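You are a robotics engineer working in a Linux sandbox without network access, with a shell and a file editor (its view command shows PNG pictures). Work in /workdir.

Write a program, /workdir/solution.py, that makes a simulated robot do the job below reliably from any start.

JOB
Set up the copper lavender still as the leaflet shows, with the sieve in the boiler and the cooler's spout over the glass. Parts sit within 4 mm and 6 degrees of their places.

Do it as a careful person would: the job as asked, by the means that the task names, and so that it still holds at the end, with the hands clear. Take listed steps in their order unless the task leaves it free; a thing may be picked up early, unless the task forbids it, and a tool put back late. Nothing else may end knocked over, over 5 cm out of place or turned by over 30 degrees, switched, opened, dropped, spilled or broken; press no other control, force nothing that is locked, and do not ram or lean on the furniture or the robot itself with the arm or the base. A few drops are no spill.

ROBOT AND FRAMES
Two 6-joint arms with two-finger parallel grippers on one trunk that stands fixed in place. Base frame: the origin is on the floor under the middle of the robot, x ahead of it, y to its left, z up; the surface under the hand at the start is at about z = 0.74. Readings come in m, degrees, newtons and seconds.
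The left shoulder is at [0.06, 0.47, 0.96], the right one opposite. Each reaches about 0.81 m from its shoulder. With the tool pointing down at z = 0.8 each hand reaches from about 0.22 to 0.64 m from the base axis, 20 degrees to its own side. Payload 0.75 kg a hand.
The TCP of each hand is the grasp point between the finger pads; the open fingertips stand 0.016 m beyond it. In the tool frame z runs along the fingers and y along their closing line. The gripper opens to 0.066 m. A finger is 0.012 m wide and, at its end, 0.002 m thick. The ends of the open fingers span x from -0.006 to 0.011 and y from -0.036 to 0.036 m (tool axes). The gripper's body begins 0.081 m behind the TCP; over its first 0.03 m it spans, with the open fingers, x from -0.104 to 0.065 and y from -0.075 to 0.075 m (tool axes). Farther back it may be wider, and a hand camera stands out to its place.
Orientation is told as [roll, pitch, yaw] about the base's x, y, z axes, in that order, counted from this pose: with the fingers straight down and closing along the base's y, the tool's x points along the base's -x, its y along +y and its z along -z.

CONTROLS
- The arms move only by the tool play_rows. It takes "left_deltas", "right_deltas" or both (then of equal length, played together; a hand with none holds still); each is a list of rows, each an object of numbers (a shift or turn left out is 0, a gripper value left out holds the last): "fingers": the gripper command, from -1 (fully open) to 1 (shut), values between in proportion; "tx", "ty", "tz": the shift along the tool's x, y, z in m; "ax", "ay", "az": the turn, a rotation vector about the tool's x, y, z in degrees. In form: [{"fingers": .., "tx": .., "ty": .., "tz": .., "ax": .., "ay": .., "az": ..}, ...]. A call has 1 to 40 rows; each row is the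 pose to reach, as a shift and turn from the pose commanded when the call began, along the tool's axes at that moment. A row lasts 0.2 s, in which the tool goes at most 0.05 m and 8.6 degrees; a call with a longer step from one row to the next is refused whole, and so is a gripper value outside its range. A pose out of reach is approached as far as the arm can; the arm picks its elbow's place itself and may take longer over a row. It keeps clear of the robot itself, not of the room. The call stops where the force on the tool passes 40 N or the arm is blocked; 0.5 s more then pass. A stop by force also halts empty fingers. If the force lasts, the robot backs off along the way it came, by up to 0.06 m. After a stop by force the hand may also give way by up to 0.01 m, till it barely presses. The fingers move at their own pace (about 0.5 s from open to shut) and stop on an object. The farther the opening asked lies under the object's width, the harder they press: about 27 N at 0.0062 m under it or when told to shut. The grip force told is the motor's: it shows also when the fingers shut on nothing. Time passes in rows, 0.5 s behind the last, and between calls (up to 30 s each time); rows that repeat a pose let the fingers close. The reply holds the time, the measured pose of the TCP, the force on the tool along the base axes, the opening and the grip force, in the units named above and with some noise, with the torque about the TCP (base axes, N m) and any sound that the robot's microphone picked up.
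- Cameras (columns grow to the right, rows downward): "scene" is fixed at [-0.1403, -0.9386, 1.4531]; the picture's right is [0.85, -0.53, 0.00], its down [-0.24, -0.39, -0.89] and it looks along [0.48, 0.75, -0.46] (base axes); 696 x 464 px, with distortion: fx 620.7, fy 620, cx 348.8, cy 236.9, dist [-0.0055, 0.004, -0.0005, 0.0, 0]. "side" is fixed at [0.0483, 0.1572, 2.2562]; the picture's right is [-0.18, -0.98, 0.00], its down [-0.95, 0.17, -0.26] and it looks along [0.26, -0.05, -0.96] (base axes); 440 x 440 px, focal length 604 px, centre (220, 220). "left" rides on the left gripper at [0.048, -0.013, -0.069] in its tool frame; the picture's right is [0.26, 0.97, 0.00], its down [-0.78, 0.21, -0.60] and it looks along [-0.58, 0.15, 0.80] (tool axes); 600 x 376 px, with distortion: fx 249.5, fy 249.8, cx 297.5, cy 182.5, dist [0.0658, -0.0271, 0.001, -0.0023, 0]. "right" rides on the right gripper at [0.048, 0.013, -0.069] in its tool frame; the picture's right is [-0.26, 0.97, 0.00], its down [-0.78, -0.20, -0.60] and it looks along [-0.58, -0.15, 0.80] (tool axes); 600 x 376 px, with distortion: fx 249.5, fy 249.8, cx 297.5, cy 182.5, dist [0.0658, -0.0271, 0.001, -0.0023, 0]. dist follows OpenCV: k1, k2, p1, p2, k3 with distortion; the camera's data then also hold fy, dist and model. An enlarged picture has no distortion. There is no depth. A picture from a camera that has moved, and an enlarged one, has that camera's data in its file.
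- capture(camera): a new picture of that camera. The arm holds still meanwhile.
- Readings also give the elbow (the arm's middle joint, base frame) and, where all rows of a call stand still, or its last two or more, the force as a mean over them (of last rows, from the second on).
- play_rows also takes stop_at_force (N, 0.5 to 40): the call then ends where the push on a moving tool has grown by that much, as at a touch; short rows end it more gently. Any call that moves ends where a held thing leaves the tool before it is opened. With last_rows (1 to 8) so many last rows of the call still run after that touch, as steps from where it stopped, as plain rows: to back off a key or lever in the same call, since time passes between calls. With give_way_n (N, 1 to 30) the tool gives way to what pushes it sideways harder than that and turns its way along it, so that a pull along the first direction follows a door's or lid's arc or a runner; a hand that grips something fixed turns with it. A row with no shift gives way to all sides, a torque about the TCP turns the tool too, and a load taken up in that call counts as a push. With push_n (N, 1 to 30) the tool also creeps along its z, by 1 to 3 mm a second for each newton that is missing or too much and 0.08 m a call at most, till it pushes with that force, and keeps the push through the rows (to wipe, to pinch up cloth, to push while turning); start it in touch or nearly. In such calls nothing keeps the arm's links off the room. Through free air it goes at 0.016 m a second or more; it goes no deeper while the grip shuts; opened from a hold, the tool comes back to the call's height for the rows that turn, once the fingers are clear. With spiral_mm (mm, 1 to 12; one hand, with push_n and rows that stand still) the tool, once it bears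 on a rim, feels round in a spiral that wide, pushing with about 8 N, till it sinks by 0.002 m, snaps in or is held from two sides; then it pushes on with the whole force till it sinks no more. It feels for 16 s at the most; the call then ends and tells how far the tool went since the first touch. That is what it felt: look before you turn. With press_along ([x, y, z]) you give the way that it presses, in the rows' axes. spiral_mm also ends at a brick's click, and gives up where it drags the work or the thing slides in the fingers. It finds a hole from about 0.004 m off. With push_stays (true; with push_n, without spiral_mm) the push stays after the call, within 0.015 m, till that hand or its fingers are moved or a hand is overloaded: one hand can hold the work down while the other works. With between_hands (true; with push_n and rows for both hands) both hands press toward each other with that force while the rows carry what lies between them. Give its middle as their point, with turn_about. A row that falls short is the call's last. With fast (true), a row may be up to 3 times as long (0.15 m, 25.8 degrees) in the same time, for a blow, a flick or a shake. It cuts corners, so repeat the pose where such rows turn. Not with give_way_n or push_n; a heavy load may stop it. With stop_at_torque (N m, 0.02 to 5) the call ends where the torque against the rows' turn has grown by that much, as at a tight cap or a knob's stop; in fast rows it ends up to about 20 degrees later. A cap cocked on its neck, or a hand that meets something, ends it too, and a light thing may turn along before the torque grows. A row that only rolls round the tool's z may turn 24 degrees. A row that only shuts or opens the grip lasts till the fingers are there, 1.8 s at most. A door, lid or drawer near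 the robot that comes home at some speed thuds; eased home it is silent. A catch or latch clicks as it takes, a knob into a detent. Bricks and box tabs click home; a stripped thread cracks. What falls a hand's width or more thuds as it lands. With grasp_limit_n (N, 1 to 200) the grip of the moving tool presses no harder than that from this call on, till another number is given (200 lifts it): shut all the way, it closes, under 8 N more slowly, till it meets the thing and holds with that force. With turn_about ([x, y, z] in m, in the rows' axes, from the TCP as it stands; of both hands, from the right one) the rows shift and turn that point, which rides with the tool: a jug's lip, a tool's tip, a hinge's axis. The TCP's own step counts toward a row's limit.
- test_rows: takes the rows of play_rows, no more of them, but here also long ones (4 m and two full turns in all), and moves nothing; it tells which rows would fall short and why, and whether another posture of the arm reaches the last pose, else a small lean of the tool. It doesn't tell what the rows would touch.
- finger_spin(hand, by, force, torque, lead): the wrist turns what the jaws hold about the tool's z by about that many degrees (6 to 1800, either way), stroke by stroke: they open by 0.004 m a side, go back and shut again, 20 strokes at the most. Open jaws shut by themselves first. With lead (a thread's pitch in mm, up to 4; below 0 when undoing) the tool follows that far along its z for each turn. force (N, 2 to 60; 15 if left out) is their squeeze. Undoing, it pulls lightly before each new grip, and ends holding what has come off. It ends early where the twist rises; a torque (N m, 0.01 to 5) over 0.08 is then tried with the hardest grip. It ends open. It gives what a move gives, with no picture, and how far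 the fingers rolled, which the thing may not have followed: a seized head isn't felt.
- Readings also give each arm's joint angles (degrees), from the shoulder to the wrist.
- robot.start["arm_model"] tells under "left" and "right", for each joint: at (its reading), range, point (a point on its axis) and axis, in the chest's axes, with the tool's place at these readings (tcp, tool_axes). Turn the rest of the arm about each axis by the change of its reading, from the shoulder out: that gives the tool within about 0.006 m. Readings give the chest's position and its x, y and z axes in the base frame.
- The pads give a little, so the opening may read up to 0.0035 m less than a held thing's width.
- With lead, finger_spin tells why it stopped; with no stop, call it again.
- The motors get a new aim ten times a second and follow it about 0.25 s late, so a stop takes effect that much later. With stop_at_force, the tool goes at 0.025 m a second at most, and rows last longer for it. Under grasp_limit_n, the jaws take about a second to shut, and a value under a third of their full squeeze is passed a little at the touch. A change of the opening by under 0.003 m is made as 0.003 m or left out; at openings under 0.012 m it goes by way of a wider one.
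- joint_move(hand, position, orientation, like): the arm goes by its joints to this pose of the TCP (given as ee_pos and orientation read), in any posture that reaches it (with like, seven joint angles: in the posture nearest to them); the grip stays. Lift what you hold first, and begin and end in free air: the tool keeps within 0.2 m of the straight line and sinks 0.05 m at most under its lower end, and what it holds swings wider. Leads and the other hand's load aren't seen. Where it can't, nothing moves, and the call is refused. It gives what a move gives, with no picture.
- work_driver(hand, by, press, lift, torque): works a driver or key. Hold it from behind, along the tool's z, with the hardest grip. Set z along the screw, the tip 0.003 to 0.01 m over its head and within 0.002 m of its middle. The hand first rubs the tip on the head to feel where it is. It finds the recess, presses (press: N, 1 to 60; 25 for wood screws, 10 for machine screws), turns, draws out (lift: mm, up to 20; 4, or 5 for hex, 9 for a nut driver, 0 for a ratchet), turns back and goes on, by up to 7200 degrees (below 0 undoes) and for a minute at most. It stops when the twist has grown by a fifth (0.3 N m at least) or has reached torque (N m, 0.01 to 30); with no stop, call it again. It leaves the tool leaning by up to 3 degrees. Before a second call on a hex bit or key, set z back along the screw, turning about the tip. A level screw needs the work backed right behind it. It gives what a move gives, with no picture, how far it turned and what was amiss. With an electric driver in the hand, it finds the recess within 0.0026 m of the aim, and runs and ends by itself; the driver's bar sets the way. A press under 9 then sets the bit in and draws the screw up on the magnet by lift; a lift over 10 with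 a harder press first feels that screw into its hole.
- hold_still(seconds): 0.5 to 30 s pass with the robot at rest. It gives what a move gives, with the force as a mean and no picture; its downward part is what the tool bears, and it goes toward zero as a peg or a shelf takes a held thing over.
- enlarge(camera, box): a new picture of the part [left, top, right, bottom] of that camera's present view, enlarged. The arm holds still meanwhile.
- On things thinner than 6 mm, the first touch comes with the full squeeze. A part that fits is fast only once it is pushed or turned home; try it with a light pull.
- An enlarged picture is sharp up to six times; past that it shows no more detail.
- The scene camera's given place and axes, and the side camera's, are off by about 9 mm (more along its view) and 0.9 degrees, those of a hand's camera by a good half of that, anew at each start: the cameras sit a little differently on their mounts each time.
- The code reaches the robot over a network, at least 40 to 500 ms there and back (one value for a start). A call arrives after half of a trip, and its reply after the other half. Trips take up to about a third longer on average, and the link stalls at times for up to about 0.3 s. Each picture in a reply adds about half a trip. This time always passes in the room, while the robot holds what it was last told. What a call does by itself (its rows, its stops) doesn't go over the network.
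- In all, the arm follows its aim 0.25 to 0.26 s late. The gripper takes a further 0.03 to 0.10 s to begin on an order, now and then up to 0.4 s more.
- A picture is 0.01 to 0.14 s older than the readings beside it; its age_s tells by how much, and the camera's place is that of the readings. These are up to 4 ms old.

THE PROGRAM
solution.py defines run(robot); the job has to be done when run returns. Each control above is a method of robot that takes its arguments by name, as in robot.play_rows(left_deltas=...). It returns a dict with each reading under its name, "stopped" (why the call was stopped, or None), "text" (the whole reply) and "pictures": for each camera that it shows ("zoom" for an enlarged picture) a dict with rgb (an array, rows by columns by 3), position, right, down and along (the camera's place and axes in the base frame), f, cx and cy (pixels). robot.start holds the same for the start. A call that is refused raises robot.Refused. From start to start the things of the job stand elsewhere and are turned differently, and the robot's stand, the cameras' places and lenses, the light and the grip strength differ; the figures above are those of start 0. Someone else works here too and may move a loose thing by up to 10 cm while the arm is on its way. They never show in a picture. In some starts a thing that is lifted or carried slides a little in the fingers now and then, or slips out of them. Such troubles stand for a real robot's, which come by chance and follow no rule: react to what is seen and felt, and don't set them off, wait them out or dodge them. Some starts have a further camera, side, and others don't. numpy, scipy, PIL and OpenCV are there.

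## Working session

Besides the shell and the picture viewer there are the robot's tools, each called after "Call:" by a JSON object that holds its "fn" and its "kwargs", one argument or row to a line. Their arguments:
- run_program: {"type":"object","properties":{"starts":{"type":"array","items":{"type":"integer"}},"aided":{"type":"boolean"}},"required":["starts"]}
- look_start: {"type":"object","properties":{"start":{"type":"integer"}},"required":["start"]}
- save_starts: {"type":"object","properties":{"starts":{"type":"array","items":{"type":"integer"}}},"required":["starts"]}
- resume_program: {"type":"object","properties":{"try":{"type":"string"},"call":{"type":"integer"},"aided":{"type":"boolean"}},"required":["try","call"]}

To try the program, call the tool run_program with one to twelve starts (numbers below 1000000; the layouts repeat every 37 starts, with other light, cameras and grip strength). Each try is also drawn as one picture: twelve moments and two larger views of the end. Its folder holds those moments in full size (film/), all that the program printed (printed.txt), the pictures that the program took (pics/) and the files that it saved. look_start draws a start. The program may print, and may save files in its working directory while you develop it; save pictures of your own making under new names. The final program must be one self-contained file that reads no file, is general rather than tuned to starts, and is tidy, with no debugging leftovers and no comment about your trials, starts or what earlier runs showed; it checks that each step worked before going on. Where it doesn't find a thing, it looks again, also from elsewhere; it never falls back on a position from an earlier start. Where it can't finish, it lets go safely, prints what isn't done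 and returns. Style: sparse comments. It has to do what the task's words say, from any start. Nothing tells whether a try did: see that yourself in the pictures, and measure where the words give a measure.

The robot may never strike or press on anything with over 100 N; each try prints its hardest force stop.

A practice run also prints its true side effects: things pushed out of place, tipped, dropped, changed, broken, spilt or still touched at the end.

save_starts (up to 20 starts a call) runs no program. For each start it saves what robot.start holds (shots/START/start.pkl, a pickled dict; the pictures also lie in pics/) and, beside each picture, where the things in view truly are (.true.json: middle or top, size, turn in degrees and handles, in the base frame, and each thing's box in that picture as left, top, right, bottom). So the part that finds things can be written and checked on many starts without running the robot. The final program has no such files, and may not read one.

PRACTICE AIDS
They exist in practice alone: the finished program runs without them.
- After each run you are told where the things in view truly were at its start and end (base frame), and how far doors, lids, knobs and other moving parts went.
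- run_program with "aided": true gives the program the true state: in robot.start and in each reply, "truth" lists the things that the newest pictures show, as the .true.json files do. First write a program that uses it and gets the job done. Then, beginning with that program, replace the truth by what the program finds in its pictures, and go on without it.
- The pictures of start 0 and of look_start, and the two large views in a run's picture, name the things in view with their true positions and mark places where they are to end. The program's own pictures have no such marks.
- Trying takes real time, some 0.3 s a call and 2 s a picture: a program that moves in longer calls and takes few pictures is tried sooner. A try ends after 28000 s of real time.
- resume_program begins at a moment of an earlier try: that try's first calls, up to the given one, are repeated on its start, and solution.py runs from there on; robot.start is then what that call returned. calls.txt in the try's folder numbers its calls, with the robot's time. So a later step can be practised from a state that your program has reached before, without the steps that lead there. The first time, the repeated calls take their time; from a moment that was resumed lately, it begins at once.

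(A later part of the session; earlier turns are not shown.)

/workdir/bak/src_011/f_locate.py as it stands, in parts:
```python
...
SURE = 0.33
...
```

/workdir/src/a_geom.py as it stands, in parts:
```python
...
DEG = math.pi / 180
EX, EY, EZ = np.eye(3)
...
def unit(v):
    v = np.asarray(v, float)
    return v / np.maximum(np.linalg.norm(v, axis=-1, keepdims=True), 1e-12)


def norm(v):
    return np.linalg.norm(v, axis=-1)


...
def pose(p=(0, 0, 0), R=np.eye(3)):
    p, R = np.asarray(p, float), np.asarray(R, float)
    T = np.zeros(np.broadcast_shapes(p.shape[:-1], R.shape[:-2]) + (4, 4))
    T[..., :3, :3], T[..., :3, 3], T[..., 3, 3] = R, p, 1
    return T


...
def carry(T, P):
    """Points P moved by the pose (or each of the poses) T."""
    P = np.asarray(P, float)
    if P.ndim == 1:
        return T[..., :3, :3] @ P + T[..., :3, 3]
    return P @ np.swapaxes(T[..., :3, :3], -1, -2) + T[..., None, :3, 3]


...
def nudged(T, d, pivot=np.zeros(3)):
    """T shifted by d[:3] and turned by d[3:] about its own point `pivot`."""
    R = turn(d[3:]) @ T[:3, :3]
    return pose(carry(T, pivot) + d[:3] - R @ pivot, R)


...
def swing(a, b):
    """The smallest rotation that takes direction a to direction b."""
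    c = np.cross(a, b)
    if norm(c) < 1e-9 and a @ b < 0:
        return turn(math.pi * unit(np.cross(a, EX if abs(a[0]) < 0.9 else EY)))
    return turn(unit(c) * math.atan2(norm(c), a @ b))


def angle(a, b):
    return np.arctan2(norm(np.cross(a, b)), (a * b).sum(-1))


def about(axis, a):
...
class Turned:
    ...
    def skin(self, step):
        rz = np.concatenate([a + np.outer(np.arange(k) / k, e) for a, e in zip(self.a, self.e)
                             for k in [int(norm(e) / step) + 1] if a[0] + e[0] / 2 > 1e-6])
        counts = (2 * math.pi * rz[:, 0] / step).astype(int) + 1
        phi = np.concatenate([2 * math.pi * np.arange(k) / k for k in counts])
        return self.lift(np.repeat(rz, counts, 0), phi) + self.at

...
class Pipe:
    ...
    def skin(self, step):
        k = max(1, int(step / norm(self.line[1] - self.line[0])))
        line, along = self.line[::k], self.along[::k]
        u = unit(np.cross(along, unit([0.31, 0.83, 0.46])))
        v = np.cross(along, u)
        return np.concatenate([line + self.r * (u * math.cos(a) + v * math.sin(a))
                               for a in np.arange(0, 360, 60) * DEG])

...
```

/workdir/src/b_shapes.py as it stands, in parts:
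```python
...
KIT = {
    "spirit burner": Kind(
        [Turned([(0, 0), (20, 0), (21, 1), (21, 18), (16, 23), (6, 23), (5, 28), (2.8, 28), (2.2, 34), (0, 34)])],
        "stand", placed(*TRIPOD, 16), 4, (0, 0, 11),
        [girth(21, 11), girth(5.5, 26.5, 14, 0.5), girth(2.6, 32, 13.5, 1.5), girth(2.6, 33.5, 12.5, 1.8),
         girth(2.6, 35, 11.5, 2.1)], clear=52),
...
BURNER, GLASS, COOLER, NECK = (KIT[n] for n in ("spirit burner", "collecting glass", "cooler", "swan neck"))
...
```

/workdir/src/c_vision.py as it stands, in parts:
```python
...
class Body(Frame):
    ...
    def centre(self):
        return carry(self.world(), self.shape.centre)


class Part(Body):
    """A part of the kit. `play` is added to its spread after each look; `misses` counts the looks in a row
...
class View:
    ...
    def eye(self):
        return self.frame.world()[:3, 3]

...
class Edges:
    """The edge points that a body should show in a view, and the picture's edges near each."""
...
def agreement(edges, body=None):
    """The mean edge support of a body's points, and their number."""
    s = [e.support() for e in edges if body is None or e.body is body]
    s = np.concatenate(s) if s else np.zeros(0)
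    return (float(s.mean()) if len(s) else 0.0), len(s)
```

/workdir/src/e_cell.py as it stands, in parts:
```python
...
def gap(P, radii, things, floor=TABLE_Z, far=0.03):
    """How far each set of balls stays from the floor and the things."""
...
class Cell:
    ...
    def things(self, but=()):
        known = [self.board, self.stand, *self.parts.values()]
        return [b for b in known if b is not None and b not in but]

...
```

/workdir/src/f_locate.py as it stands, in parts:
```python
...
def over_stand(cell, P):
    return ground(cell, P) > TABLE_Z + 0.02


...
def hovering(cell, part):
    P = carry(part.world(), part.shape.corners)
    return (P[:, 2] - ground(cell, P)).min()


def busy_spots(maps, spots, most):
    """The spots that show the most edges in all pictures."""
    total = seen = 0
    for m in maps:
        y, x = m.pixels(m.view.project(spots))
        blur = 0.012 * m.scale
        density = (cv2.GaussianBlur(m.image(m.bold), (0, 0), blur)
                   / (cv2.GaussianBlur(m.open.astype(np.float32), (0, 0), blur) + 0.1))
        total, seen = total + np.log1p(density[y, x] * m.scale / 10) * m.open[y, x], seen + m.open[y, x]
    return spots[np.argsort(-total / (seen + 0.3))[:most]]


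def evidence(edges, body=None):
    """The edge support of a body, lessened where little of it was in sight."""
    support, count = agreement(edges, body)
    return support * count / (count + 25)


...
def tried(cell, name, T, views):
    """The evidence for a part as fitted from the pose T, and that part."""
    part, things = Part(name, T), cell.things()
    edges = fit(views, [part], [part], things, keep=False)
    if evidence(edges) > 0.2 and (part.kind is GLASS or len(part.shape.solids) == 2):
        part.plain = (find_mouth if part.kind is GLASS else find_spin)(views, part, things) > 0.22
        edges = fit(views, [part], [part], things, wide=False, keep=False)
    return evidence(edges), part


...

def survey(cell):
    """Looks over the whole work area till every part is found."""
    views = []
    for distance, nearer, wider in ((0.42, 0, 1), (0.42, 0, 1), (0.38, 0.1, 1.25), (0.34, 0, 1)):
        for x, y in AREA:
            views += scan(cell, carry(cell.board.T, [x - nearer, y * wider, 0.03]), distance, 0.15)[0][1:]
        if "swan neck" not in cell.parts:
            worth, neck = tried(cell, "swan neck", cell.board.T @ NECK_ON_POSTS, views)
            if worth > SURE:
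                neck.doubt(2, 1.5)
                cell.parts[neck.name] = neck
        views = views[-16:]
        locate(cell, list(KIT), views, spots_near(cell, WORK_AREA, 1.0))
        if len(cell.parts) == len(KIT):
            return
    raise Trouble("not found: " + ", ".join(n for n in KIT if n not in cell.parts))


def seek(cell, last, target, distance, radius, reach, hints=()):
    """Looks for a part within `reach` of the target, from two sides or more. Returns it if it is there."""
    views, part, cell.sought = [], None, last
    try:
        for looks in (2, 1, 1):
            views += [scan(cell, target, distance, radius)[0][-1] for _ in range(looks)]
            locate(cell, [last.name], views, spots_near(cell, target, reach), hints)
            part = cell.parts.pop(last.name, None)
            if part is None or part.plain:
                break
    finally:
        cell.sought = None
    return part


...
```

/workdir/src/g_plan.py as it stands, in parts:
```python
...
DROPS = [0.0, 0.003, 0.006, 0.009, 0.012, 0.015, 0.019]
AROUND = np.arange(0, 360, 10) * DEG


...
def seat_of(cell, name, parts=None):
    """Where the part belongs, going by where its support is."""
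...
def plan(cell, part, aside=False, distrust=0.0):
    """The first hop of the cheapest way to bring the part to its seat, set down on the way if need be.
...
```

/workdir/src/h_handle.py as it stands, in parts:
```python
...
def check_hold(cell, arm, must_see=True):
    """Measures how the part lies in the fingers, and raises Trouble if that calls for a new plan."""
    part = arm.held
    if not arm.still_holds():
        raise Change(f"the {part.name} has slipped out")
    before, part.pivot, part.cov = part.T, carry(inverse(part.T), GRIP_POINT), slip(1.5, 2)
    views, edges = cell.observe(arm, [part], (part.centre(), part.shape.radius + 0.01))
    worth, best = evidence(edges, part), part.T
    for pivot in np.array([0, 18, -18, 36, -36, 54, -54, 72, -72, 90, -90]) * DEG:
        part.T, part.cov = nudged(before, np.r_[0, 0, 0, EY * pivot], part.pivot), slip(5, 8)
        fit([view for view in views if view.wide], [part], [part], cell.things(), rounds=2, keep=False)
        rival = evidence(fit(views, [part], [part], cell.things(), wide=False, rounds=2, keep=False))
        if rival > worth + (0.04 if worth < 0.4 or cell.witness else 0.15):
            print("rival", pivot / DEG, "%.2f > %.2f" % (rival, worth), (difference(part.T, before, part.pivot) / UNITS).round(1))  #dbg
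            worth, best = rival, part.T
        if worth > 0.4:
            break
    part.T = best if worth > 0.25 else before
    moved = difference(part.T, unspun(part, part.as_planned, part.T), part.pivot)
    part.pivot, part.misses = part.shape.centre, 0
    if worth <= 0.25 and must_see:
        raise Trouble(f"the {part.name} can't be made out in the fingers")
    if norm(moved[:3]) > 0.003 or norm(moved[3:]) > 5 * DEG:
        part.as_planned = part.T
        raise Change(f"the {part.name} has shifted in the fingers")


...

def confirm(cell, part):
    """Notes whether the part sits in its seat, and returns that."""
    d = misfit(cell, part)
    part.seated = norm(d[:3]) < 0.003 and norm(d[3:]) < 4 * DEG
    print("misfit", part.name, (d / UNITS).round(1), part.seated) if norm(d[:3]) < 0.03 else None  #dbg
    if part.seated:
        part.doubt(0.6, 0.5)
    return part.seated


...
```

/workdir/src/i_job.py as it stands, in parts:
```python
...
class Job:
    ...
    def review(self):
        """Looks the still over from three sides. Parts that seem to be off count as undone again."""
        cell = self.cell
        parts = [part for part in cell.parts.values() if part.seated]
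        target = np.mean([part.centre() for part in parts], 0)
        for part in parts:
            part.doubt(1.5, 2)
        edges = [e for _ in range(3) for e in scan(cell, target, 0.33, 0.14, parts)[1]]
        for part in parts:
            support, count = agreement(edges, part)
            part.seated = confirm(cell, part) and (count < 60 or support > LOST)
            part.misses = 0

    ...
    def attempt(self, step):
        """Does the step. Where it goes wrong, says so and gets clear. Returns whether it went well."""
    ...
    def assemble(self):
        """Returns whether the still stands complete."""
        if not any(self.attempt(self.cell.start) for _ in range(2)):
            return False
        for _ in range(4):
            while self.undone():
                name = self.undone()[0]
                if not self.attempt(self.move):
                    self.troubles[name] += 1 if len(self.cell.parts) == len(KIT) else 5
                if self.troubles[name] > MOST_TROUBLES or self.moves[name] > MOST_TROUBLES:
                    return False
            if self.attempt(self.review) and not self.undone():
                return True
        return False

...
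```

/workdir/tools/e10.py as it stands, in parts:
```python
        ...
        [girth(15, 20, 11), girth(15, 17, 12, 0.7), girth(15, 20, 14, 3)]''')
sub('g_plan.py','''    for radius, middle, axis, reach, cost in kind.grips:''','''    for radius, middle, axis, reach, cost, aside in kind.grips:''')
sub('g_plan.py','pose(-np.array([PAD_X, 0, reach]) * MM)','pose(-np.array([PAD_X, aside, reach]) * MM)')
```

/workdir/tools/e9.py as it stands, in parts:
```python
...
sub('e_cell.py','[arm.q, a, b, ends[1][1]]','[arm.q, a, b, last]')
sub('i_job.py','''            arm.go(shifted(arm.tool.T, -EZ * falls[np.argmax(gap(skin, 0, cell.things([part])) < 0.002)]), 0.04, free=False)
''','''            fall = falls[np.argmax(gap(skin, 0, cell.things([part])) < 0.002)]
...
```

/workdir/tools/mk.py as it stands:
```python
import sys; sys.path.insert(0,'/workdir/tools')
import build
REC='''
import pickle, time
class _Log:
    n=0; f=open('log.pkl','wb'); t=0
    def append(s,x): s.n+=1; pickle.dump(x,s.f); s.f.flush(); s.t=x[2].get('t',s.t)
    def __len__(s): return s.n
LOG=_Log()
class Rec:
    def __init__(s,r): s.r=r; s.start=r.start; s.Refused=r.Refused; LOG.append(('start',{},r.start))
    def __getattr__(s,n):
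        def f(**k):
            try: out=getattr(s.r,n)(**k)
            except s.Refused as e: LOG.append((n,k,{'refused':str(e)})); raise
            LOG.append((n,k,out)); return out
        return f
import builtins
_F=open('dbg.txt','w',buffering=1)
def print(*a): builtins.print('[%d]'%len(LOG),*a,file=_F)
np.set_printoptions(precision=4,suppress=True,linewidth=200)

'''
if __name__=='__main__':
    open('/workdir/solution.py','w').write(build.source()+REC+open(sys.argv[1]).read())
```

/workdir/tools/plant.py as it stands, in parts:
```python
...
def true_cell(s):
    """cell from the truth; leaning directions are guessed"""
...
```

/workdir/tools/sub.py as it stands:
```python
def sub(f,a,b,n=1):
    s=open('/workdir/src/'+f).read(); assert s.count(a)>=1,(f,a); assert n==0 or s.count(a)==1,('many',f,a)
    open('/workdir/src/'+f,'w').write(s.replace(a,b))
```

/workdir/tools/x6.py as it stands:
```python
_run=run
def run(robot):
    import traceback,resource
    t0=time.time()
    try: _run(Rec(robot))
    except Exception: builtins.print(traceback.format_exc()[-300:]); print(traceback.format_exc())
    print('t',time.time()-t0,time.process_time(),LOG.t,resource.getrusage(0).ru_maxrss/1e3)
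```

```bash
cd /workdir; cat src/c_wfind.py; cat src/b_shapes.py
```

```text
# ---------------------------------------------------------------- finding shapes anywhere in pictures

def sphere(n):
    z = 1 - (2 * np.arange(n) + 1) / n
    a = np.arange(n) * math.pi * (3 - math.sqrt(5))
    return np.c_[np.sqrt(1 - z * z) * np.cos(a), np.sqrt(1 - z * z) * np.sin(a), z]


SIGHTS = sphere(260)
SLANTS = 8


def sketch(shape, k):
    """Some edge points and their tangents, as seen from the direction SIGHTS[k]."""
    if k not in shape.sketches:
        eye = shape.centre + SIGHTS[k] * 0.4
        P, D, N, rim, ok = (np.concatenate(x) for x in zip(*[s.outline(eye) for s in shape.solids if s.drawn]))
        ok = np.nonzero(ok & (norm(np.cross(D, SIGHTS[k])) > 0.2))[0]
        ok = ok[~shape.blocks(P[ok] + 0.3 * MM * N[ok] + 1.2 * MM * SIGHTS[k], eye)]
        ok = ok[np.argsort(~rim[ok], kind="stable")]
        cells = np.round(P[ok] @ swing(EZ, SIGHTS[k])[:, :2] / (2.5 * MM)).astype(int) @ [1, 4096]
        ok = np.sort(ok[np.unique(cells, return_index=True)[1]])
        ok = np.repeat(ok, 1 + rim[ok])
        ok = ok[np.linspace(0, len(ok) - 1, 48).astype(int)]
        shape.sketches[k] = np.r_[P[ok], D[ok]].astype(np.float32)
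    return shape.sketches[k]


def silhouette(view, body, image, value, grow):
    W = body.world()
    for solid in body.shape.solids:
        pieces = solid.pieces() if view.faces(body) else []
        for P in pieces:
            uv = view.project(carry(W, P))
            uv = uv[uv[:, 0] > -9e3]
            if len(uv) > 2:
                hull = cv2.convexHull(np.round(uv).astype(np.int32))
                cv2.fillConvexPoly(image, hull, value)
                cv2.polylines(image, [hull], True, value, grow)


class EdgeMap:
    """A view's edges by slant, without those that known things account for."""

    def __init__(self, view, distance, backdrop=(), covers=()):
        self.view, self.scale = view, view.f[0] / distance
        xx, xy, yy = np.moveaxis(view.tensor, 2, 0)
        slant = 0.5 * np.arctan2(2 * xy, xx - yy)
        b = np.sqrt((xx + yy) / 2 + np.hypot((xx - yy) / 2, xy))
        at = np.dstack(np.meshgrid(*map(np.arange, view.size)))
        step = np.dstack([np.cos(slant), np.sin(slant)])
        a, c = view.sample(b, at - step), view.sample(b, at + step)
        bend = np.maximum(2 * b - a - c, 0)
        strength = ((b >= a) & (b >= c)) * b * b / (b * b + 50) * bend / (bend + 0.6)
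        for body in backdrop:
            for uv in np.round(Edges(view, body, backdrop, 1, 1.5).uv).astype(int).tolist():
                cv2.circle(strength, uv, 2, 0, -1)
        self.open = np.ones(b.shape, np.uint8)
        for body in list(covers) + view.screens:
            silhouette(view, body, self.open, 0, 4)
        self.open[[0, -1]] = self.open[:, [0, -1]] = 0
        self.on = strength * self.open > 0.03
        self.strength, self.slant = strength[self.on], slant[self.on]
        self.bold = self.strength * b[self.on] ** 2 / (b[self.on] ** 2 + 200)
        self.fields = {}

    def image(self, values):
        out = np.zeros(self.on.shape, np.float32)
        out[self.on] = values
        return out

    def field(self, slack):
        """Per slant, how much better than chance (in hundredths) an edge within `slack` of each pixel is."""
        if slack not in self.fields:
            r = max(slack * self.scale, 1.0)
            disc = cv2.getStructuringElement(cv2.MORPH_ELLIPSE, (2 * int(r * 0.8 + 0.5) + 1,) * 2)
            fits = np.cos(self.slant - math.pi * (np.arange(SLANTS)[:, None] / SLANTS + 0.5)) ** 2
            near = [cv2.GaussianBlur(cv2.dilate(self.image(layer), disc), (0, 0), r / 2)
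                    for layer in 100 * self.strength * (fits * fits * fits) ** 2]
            chance = cv2.blur(sum(near) / SLANTS, (int(2 * r + 0.012 * self.scale),) * 2)
            self.fields[slack] = np.rint((np.array(near) - 0.7 * chance) * self.open).astype(np.int8)
        return self.fields[slack]

    def pixels(self, uv):
        x, y = np.moveaxis(np.clip(uv + 0.5, 0, self.view.size - 1).astype(np.int32), -1, 0)
        return y, x

    def match(self, shape, T, slack):
        """For each pose: the summed response of the shape's sketch, and how much of it is in sight."""
        view, out = self.view, np.zeros((2, len(T)))
        live = np.nonzero(view.inside(view.project(carry(T, shape.centre)), -0.5 * shape.radius * self.scale))[0]
        for rows in np.array_split(live, len(live) // 1500 + 1) if len(live) else []:
            M = (inverse(view.frame.world()) @ T[rows]).astype(np.float32)
            sights, which = np.unique(((inverse(M)[:, :3, 3] - shape.centre) @ SIGHTS.T).argmax(1), return_inverse=True)
            Q = np.array([sketch(shape, k) for k in sights])[which] @ np.swapaxes(M[:, :3, :3], 1, 2)
            P, D = Q[:, :48] + M[:, None, :3, 3], Q[:, 48:]
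            xy = P[..., :2] / np.maximum(P[..., 2:], 1e-3)
            t = D[..., :2] - xy * D[..., 2:]
            k = np.rint(np.arctan2(t[..., 1], t[..., 0]) * (SLANTS / math.pi)).astype(np.int32) % SLANTS
            y, x = self.pixels(view.on_picture(xy))
            out[:, rows] = self.field(slack)[k, y, x].mean(1) / 100, self.open[y, x].mean(1)
        return out


def likeness(maps, shape, T, slack):
    response, seen = sum(m.match(shape, T, slack) for m in maps)
    return response / (seen + 0.25 + 0.05 * len(maps))


def jittered(T, copies, deviation, pivot, rng):
    T = np.repeat(T, copies, 0)
    d = rng.standard_normal((len(T), 6)) * deviation
    d[::copies] = 0
    R = turn(d[:, 3:]) @ T[:, :3, :3]
    return pose(carry(T, pivot) + d[:, :3] - R @ pivot, R)


def distinct(T, score, shape, cell, most, is_round):
    """The best poses, at most one from each cell of places and turns."""
    order = np.argsort(-score)[:60 * most]
    axes = T[order, :3, 2] if is_round else np.c_[T[order, :3, 2], T[order, :3, 0]]
    key = np.c_[carry(T[order], shape.centre) / cell, axes * 1.5]
    return order[np.sort(np.unique(np.round(key), axis=0, return_index=True)[1])[:most]]


def hunt(maps, shape, T, slacks, rng, is_round=False, weights=np.ones(6), most=80):
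    """Narrows many guessed poses down to the likeliest few."""
    for slack, finer in zip(slacks, slacks[1:] + slacks[-1:]):
        T = T[distinct(T, likeness(maps, shape, T, slack), shape, 0.015, most, is_round)]
        for size in (0.7, 0.4):
            T = jittered(T, 24, np.r_[[slack] * 3, [slack / shape.radius] * 3] * size * weights, shape.centre, rng)
            score = likeness(maps, shape, T, finer).reshape(-1, 24)
            T = T[score.argmax(1) + 24 * np.arange(len(score))]
        most //= 2
    score = score.max(1)
    best = distinct(T, score, shape, 0.02, most, is_round)
    return T[best], score[best]
# ---------------------------------------------------------------- the kit (mm)

TABLE_Z = 0.74
TRIPOD, PEDESTAL, GLASS_RING = (18, 65), (18, -70), (-40, -70)


def placed(x, y, z, yaw=0):
    return pose(np.array([x, y, z]) * MM, turn(EZ * yaw * DEG))


def arc(x, z, r, start, end):
    return [(x + r * math.cos(a), 0, z + r * math.sin(a)) for a in np.linspace(start, end, 7) * DEG]


def post(r, top, at):
    return Turned([(0, 12), (r, 12), (r, top), (0, top)], (*at, 0))


def leg(a):
    x, y = math.cos(a * DEG), math.sin(a * DEG)
    return Pipe([(TRIPOD[0] + r * x, TRIPOD[1] + r * y, z) for r, z in ((42.2, 62), (49.7, 17))], 2.75)


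def plug(x, z):
    return Turned([(0, 0), (4.5, 0), (6, 1.5), (6, 12), (9, 12), (9, 16), (0, 16)], (x, 0, z))


def hoop(r, z):
    a = np.linspace(0, 2 * math.pi, 60)
    return Pipe(np.c_[r * np.cos(a), r * np.sin(a), 0 * a + z], 0.01)


def helix():
    t = np.linspace(0, 5.9, 150)
    return Pipe(np.c_[19 * np.cos(2 * math.pi * t), 19 * np.sin(2 * math.pi * t), 7.4 + 8.7 * t], 2.35, step=2)


BOARD = Shape(box((-159.8, 159.8), (-339.8, 339.8), (0.2, 11.8), step=5),
              post(12.8, 26, (-20, -290)), post(12.8, 64, (115, -290)), post(11.8, 28, (-110, -285)))
STAND = Shape(
    box((-74.6, 74.6), (-129.6, 129.6), (0.4, 15.6)), leg(0), leg(110), leg(-110),
    Turned([(21.8, 16), (25.8, 16, 0), (25.8, 20), (23.2, 20), (21.8, 18.5, 0)], (*TRIPOD, 0)),
    Turned([(18.8, 16), (22.8, 16, 0), (22.8, 20), (20.3, 20), (18.8, 18.5, 0)], (*GLASS_RING, 0)),
    Turned([(33.7, 62.3), (43.8, 62.3), (43.8, 68.1), (35.7, 68.1), (33.7, 66.1)], (*TRIPOD, 0)),
    Turned([(0, 16), (15.9, 16), (6.8, 24), (6.8, 76), (30.8, 76), (30.8, 87.2), (28.7, 87.2), (26.7, 85.2),
            (26.7, 80), (0, 80)], (*PEDESTAL, 0)))
STAND_ON_BOARD = placed(10, 0, 12)
NECK_ON_POSTS = placed(-20, -290, 14)
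EASELS = Shape(Hull([(x, y, z) for x, z in ((176, 0), (215, 285), (450, 285), (450, 0)) for y in (-520, 620)],
                    drawn=False))


class Kind:
    """A part: it sits at `seat` on the thing named `on`, `depth` deep, is clear of all when raised by `clear`,
    and balances about `balance`. Each grip is (radius, middle, axis, how far along the fingers it lies, cost)."""

    def __init__(self, solids, on, seat, depth, balance, grips, is_round=True, clear=0):
        self.shape, self.on, self.seat = Shape(*solids), on, seat
        self.depth, self.clear = depth * MM, max(depth, clear) * MM
        self.balance, self.grips, self.round = np.array(balance) * MM, grips, is_round


def girth(r, z, reach=9, cost=0.0):
    return r, (0, 0, z), EZ, reach, cost


KIT = {
    "spirit burner": Kind(
        [Turned([(0, 0), (20, 0), (21, 1), (21, 18), (16, 23), (6, 23), (5, 28), (2.8, 28), (2.2, 34), (0, 34)])],
        "stand", placed(*TRIPOD, 16), 4, (0, 0, 11),
        [girth(21, 11), girth(5.5, 26.5, 14, 0.5), girth(2.6, 32, 13.5, 1.5), girth(2.6, 33.5, 12.5, 1.8),
         girth(2.6, 35, 11.5, 2.1)], clear=52),
    "collecting glass": Kind(
        [Turned([(0, 0), (17, 0), (18, 1), (18, 47.1), (16.5, 48.2), (15, 47.1), (15, 3.6), (0, 3.6)])],
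        "stand", placed(*GLASS_RING, 16), 4, (0, 0, 21), [girth(18, 36), girth(18, 24, cost=0.3)]),
    "boiler": Kind(
        [Turned([(0, 0), (31, 0), (33, 2), (33, 4), (40.2, 6.9, 0), (43.6, 13, 0), (43.6, 27, 0), (40.1, 38.2, 0),
                 (28, 46.2), (28, 64.2), (25.5, 64.2), (24.1, 62.5), (24.1, 50.2), (18, 50.2), (18, 47, 0),
                 (30, 30, 0), (30, 5, 0), (0, 5)])],
        "stand", placed(*TRIPOD, 62), 6, (0, 0, 27), [girth(28, 56, 11)]),
    "sieve": Kind(
        [Turned([(0, 0), (21.6, 0), (22.9, 1.5), (22.9, 2.8), (2.9, 2.8), (2.9, 19), (5, 19), (6.5, 20.6),
                 (6.5, 32, 0), (5, 33.8), (0, 33.8)])],
        "boiler", placed(0, 0, 50), 14, (0, 0, 9),
        [girth(6.5, 26.5, 10), girth(6.5, 28, 13.5, 3), girth(22.9, 2, 11, 4)]),
    "column": Kind(
        [Turned([(21.4, 0), (22, 0), (23.4, 1.6), (23.4, 8), (28, 8), (28, 24), (28.4, 27, 0), (28, 30),
                 (28, 46.1), (25.5, 46.1), (24.1, 44.4), (24.1, 8.2), (21.4, 8.2)])],
        "boiler", placed(0, 0, 56), 8, (0, 0, 23), [girth(28, 34), girth(28, 23, cost=0.3)], clear=28),
    "onion head": Kind(
        [Turned([(0, 8), (21.4, 8), (21.4, 0), (22, 0), (23.4, 1.4), (23.4, 8), (28, 8), (28, 11.2, 0),
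                 (31.1, 18.3, 0), (31.1, 26, 0), (25.2, 35.8, 0), (14.7, 42, 0), (11, 44.3), (11, 60.2),
                 (8.6, 60.2), (6.6, 58.2), (6.6, 44.3), (0, 44.3)])],
        "column", placed(0, 0, 38), 8, (0, 0, 24), [girth(11, 52.5, 10), girth(31, 22, 11, 2.5)]),
    "cooler": Kind(
        [Turned([(0, 0), (24.5, 0), (25.9, 1.4), (25.9, 69.8), (27, 71), (26.1, 72.2), (23.8, 72.2),
                 (22.6, 70.4), (22.6, 55, 0), (0, 55)]),
         Pipe([(24, 0, 15.7), (43.5, 0, 14.1), (48, 0, 9.4), (49.7, 0, 1.9)], 2.4)],
        "stand", placed(*PEDESTAL, 80, 180), 7, (1, 0, 32), [girth(26, 58), girth(26, 40, cost=0.4)], is_round=False),
    "cooling coil": Kind(
        [Turned([(0, 0), (20.1, 0), (21.3, 1.8), (21.3, 4), (3.1, 4), (3.1, 65.5), (8.7, 65.5, 0), (10.85, 68.4, 0),
                 (10.85, 78.6), (10.85, 94.3), (8.5, 94.3), (6.6, 92.2), (6.6, 78.2), (0, 78.2)]), helix()],
        "cooler", placed(0, 0, 4), 68, (0, 0, 42),
        [girth(11, 84), girth(11, 89, 12, 2), girth(21.3, 42, cost=0.8), girth(21.3, 18, 12, 3)]),
    "swan neck": Kind(
        [Pipe([(0, 0, 15)] + arc(16, 53.5, 16, 180, 93) + arc(124.7, 65.2, 10.3, 93, 0) + [(135, 0, 53)], 5.8),
         plug(0, 0), plug(135, 38),
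         Turned([(0, 79), (6.7, 79, 0), (6.7, 96), (4.6, 96), (3.2, 94.2), (3.2, 80), (0, 80)], (105, 0, 0))],
        "cooling coil", None, 12, (62, 0, 60),
        [(5.8, (x, 0, 68.7 + 0.055 * x), unit([1, 0, 0.055]), reach, cost)
         for x, reach, cost in ((62, 8, 0), (44, 8, 1), (80, 8, 1), (62, 12.5, 2), (26, 12.5, 3))]
        + [(6.7, (105, 0, 89), EZ, 12, 2), (5.8, (0, 0, 36), EZ, 12, 3), (6, (135, 0, 44), EZ, 12.5, 4)],
        is_round=False),
    "thermometer": Kind(
        [Turned([(0, 0), (0.8, 0), (2.3, 3, 0), (2.3, 14), (14, 14), (15, 15), (15, 25, 0), (14, 26.1), (0, 26.1)])],
        "swan neck", placed(105, 0, 82), 14, (0, 0, 19),
        [girth(15, 20, 11), girth(15, 17, 12, 0.7), girth(15, 20, 13.5, 3)]),
}
BURNER, GLASS, COOLER, NECK = (KIT[n] for n in ("spirit burner", "collecting glass", "cooler", "swan neck"))
NECK_MARKS = np.array([(0, 0, -10), (0, 0, 10), (0, 0, 40), (135, 0, 28), (135, 0, 48), (105, 0, 90)]) * MM
GLASS_INSIDE = Shape(hoop(15, 3.6), hoop(15, 47.1))

# What has to come off before a part can be lifted from its seat.
ABOVE = {"spirit burner": "boiler", "collecting glass": "cooler", "boiler": "sieve", "sieve": "column",
         "column": "onion head", "onion head": "swan neck", "cooler": "cooling coil", "cooling coil": "swan neck",
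         "swan neck": "thermometer"}


# ---------------------------------------------------------------- the hand (mm, tool axes)

FULL_OPENING = 0.066
PAD_X = 4.0
GRIP_POINT = np.array([PAD_X, 0, 9]) * MM
FINGER_SECTIONS = [(16, (-0.7, 9.2), (0.05, 1.8)), (-40, (-20.8, 20.5), (5.6, 26.4))]


def finger(side):
    blade = [(x, side * y, z) for z, xs, ys in FINGER_SECTIONS for x in xs for y in ys]
    root = [(x, side * y, z) for x, z in ((-22, -39), (21.5, -39), (29, -49), (29, -57), (22, -72), (-30, -72))
            for y in (4, 32)]
    return Shape(Hull(blade, step=1.0), Hull(root, drawn=False))


def finger_points(side):
    out = []
    for back in (0, 3, 6, 10, 14, 19, 24, 30, 36, 43, 50, 58, 67, 77):
        x0, x1 = -0.7 - 0.36 * back, 9.2 + 0.29 * back
        y0, y1 = 0.1 * back, min(1.8 + 0.44 * back, 30)
        out += [(x0 + a * (x1 - x0), side * (y0 + b * (y1 - y0)), 16 - back, 0)
                for a in (0, 0.5, 1) for b in (0, 0.5, 1) if (a, b) != (0.5, 0.5)]
    return np.array(out) * MM


FINGERS = {side: finger(side) for side in (-1, 1)}
FINGER_BALLS = {side: finger_points(side) for side in (-1, 1)}
PALM_BALLS = np.array(
    [(x, y, -90, 17) for x in (-12, 14) for y in range(-66, 67, 22)]
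    + [(x, y, z, 15) for x in (38, 57) for y in (-15, 15) for z in (-77, -95)]
    + [(x, y, z, 17) for x in (-42, -70, -97) for y in (-14, 14) for z in (-102, -126)]
    + [(0, 0, z, 44) for z in (-125, -150, -175, -200)]) * MM
PALM = Shape(box((-32, 34), (-86, 86), (-110, -70)), box((20, 76), (-34, 34), (-114, -58)),
             box((-118, -25), (-35, 35), (-147, -82)), box((-46, 46), (-46, 46), (-245, -100)))


def hand_balls(opening):
    """Balls (x, y, z, radius) that fill the hand."""
    return np.concatenate([PALM_BALLS] + [b + [0, side * opening / 2, 0, 0] for side, b in FINGER_BALLS.items()])
```

View /workdir/runs/022_start293/film.png

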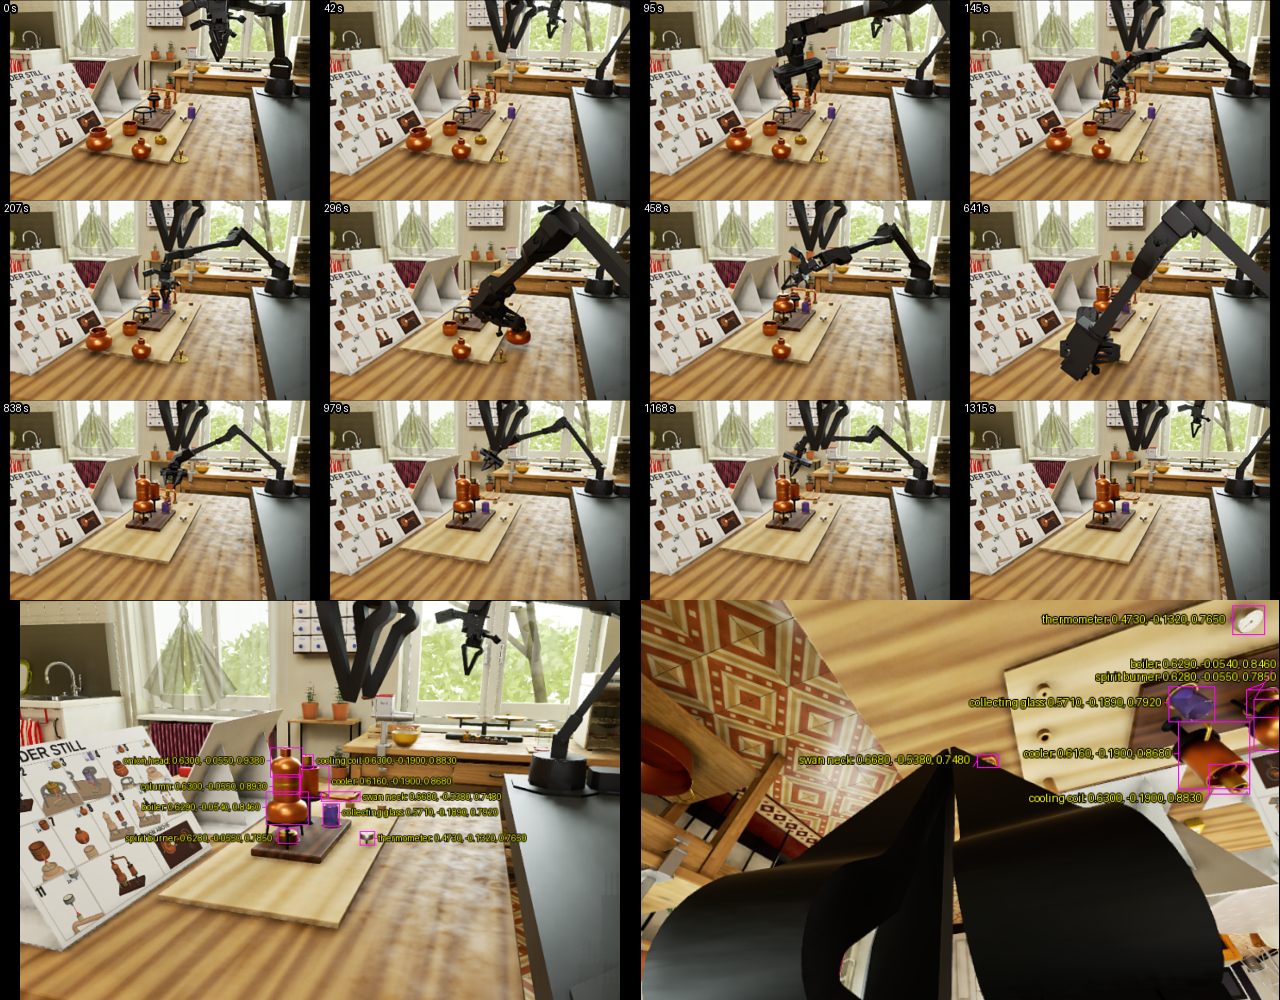

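```bash
cd /workdir/tools; export OMP_NUM_THREADS=1 OPENBLAS_NUM_THREADS=1; ls -la ../runs/*/log.pkl 2>/dev/null | wc -l; cp -r ../src ../bak/src_022; python - <<'E'
from sub import sub
# A
sub('h_handle.py','''    worth, best = evidence(edges, part), part.T
    for pivot in np.array([0, 18, -18, 36, -36, 54, -54, 72, -72, 90, -90]) * DEG:
''','''    worth, best = evidence(edges, part), part.T
    sunk = agreement(edges, part)[1] < 0.35 * sum(Edges(view, part, [], 1).count for view in views)
    for pivot in [] if sunk else np.array([0, 18, -18, 36, -36, 54, -54, 72, -72, 90, -90]) * DEG:
''')
sub('h_handle.py','''    if worth <= 0.25 and must_see:
''','''    print("sunk", part.name, "%.2f" % worth) if sunk else None  #dbg
    if worth <= 0.25 and must_see and not sunk:
''')
sub('h_handle.py','''    """Measures how the part lies in the fingers, and raises Trouble if that calls for a new plan."""''',
'''    """Measures how the part lies in the fingers, and raises Trouble if that calls for a new plan.
    Little is asked of the pictures once the part has sunk out of sight into its seat."""''')
# B
sub('h_handle.py','''def confirm(cell, part):''','''def confirm(cell, part, shift=0.003, tilt=4 * DEG):''')
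sub('h_handle.py','''norm(d[:3]) < 0.003 and norm(d[3:]) < 4 * DEG
''','''norm(d[:3]) < shift and norm(d[3:]) < tilt
''')
sub('i_job.py','''confirm(cell, part) and (count''','''confirm(cell, part, 0.004, 5 * DEG) and (count''')
# C
sub('f_locate.py','''def busy_spots(''','''def propped(cell, part):
    """Whether the part's weight bears between the points where it touches the table or other things."""
    P = carry(part.T, part.shape.skin(0.004))
    clear = gap(P[:, None], 0, cell.things([part]))
    feet = P[clear < np.clip(clear.min(), 0, 0.006) + 0.004] - carry(part.T, part.kind.balance)
    return len(feet) > 0 and (feet @ about(2, AROUND)[:, 0].T).max(0).min() > -0.006


def busy_spots(''')
sub('f_locate.py','''    """The evidence for a part as fitted from the pose T, and that part."""''','''    """The evidence for a part as fitted from the pose T, less if it could not stay so, and that part."""''')
sub('f_locate.py','''    return evidence(edges), part
''','''    print("unpropped", name, "%.2f" % evidence(edges), part.centre().round(3), part.T[:3, 2].round(1)) if evidence(edges) > SURE and not propped(cell, part) else None  #dbg
    return evidence(edges) - 0.13 * (not propped(cell, part)), part
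''')
sub('f_locate.py','''def survey(cell):''','''def survey(cell, rounds=4):''')
sub('f_locate.py','''(0.38, 0.1, 1.25), (0.34, 0, 1)):''','''(0.38, 0.1, 1.25), (0.34, 0, 1))[:rounds]:''')
sub('f_locate.py','''def seek(cell, last,''','''def second_opinion(cell, name):
    """Searches the whole area for a loose part, in case something else was taken for it."""
    last = cell.parts.get(name)
    if last and not cell.busy.held and not over_stand(cell, last.centre()):
        del cell.parts[name]
        try:
            survey(cell, 1)
        finally:
            cell.parts.setdefault(name, last)


def seek(cell, last,''')
sub('i_job.py''','''                    self.troubles[name] += 1 if len(self.cell.parts) == len(KIT) else 5
''','''                    self.troubles[name] += 1 if len(self.cell.parts) == len(KIT) else 5
                    if self.troubles[name] % 4 == 0:
                        self.attempt(lambda: second_opinion(self.cell, name))
''')
sub('g_plan.py','''AROUND = np.arange(0, 360, 10) * DEG
''','')
E
grep -n "^DEG\|^MM\|^EX" ../src/a_geom.py; grep -n "def skin" -A14 ../src/a_geom.py
```

```text
23
16:MM = 1e-3
17:DEG = math.pi / 180
18:EX, EY, EZ = np.eye(3)
186:    def skin(self, step):
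187-        rz = np.concatenate([a + np.outer(np.arange(k) / k, e) for a, e in zip(self.a, self.e)
188-                             for k in [int(norm(e) / step) + 1] if a[0] + e[0] / 2 > 1e-6])
189-        counts = (2 * math.pi * rz[:, 0] / step).astype(int) + 1
190-        phi = np.concatenate([2 * math.pi * np.arange(k) / k for k in counts])
191-        return self.lift(np.repeat(rz, counts, 0), phi) + self.at
192-
193-    def pieces(self):
194-        phi = np.tile(np.arange(0, 360, 15) * DEG, 2)
195-        return [self.lift(np.repeat([a, a + e], 24, 0), phi) + self.at for a, e in zip(self.a, self.e)]
196-
197-
198-class Pipe:
199-    """A round tube along a line of points (mm)."""
200-
--
230:    def skin(self, step):
231-        k = max(1, int(step / norm(self.line[1] - self.line[0])))
232-        line, along = self.line[::k], self.along[::k]
233-        u = unit(np.cross(along, unit([0.31, 0.83, 0.46])))
234-        v = np.cross(along, u)
235-        return np.concatenate([line + self.r * (u * math.cos(a) + v * math.sin(a))
236-                               for a in np.arange(0, 360, 60) * DEG])
237-
238-    def pieces(self):
239-        rings = np.swapaxes(self.skin(0.006).reshape(6, -1, 3), 0, 1)
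240-        return [np.r_[a, b] for a, b in zip(rings, rings[1:])]
241-
242-
243-class Hull:
244-    """The convex hull of some corners (mm)."""
--
279:    def skin(self, step):
280-        out = []
281-        for a, b, c in self.corners[self.faces]:
282-            k = int(max(norm(b - a), norm(c - a), norm(c - b)) / step * 2) + 1
283-            i, j = np.nonzero(np.add.outer(np.arange(k + 1), np.arange(k + 1)) <= k)
284-            out.append(a + np.outer(i / k, b - a) + np.outer(j / k, c - a))
285-        return np.r_[self.corners, thinned(np.concatenate(out), step)]
286-
287-    def pieces(self):
288-        return [self.skin(self.radius / 2)]
289-
290-
291-def box(xs, ys, zs, **kw):
292-    return Hull([(x, y, z) for x in xs for y in ys for z in zs], **kw)
293-
--
329:    def skin(self, step):
330-        if step not in self.skins:
331-            self.skins[step] = np.concatenate([s.skin(step) for s in self.solids])
332-        return self.skins[step]
```

```bash
cd /workdir/tools; export OMP_NUM_THREADS=1 OPENBLAS_NUM_THREADS=1; ls -la ../runs/*/log.pkl | awk '{print $5,$9}' | tail -23; python - <<'E'
from sub import sub
sub('a_geom.py','''EX, EY, EZ = np.eye(3)
''','''EX, EY, EZ = np.eye(3)
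AROUND = np.arange(0, 360, 10) * DEG
''')
E
python mk.py x6.py; cat > o6.py <<'E'
from plant import *
rng=np.random.default_rng(0); bad=collections.Counter(); t=time.time(); N=0
for s in range(37):
    c=true_cell(s)
    for seated in (0,1):
        for n,p in c.parts.items():
            if seated: p.T=seat_of(c,n)
            if p.T[2,3]<.5: continue
            T=p.T
            for k in range(6):
                p.T=nudged(T,rng.standard_normal(6)*np.r_[[.001,.001,.002],[1.5*DEG]*3],p.pivot); N+=1
                if not propped(c,p): bad[s,n,seated,round(angle(T[:3,2],EZ)/DEG)]+=1
            p.T=T
print(N,(time.time()-t)/N,bad)
c=true_cell(34); print(c.board.T[:3,3])
for ctr,ax in (([.765,-.313,.787],[.5,-.4,-.74]),([.767,-.318,.795],[.46,-.1,-.88]),([.772,-.317,.776],[.57,0,-.82]),([.77,-.327,.8],[.36,-.1,-.93])):
    r=[]
    for sp in AROUND:
        R=swing(EZ,unit(ax))@about(2,sp); p=Part('swan neck',pose(np.array(ctr)-[.025,.03,0]-R@NECK.shape.centre,R))
        if abs(hovering(c,p))<.008: r.append(propped(c,p))
    print(r)
E
python o6.py
```

```text
7594388 ../runs/004_start0/log.pkl
23014116 ../runs/005_start0/log.pkl
23014137 ../runs/005_start15/log.pkl
23014144 ../runs/005_start19/log.pkl
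23013830 ../runs/005_start2/log.pkl
23014112 ../runs/005_start27/log.pkl
23014138 ../runs/005_start8/log.pkl
31486771 ../runs/010_start11/log.pkl
31489549 ../runs/010_start15/log.pkl
31488142 ../runs/010_start16/log.pkl
31487992 ../runs/010_start2/log.pkl
31486934 ../runs/010_start27/log.pkl
31490049 ../runs/010_start28/log.pkl
31488686 ../runs/010_start3/log.pkl
31495883 ../runs/010_start36/log.pkl
31489089 ../runs/010_start4/log.pkl
31487366 ../runs/010_start7/log.pkl
23318348 ../runs/011_start5/log.pkl
0 ../runs/013_start34/log.pkl
38306463 ../runs/014_start36/log.pkl
35587036 ../runs/014_start4/log.pkl
30147554 ../runs/014_start9/log.pkl
0 ../runs/021_start0/log.pkl
4440 0.0012636088573180877 Counter({(7, 'cooler', 0, 90): 6, (6, 'column', 0, 21): 5})
[ 0.5995 -0.12    0.74  ]
[np.True_, np.True_, np.True_, np.False_, np.False_, np.False_, np.False_, np.True_, np.False_, np.False_, np.False_]
[np.False_, np.True_, np.False_, np.False_, np.False_, np.False_, np.False_, np.False_, np.False_, np.False_, np.False_, np.False_, np.False_, np.False_, np.True_, np.False_, np.False_, np.False_]
[np.True_, np.True_, np.True_, np.True_]
[np.False_, np.False_, np.False_, np.False_, np.False_, np.False_, np.False_, np.False_, np.False_, np.False_, np.False_, np.False_, np.False_, np.False_, np.False_, np.False_, np.False_]
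```

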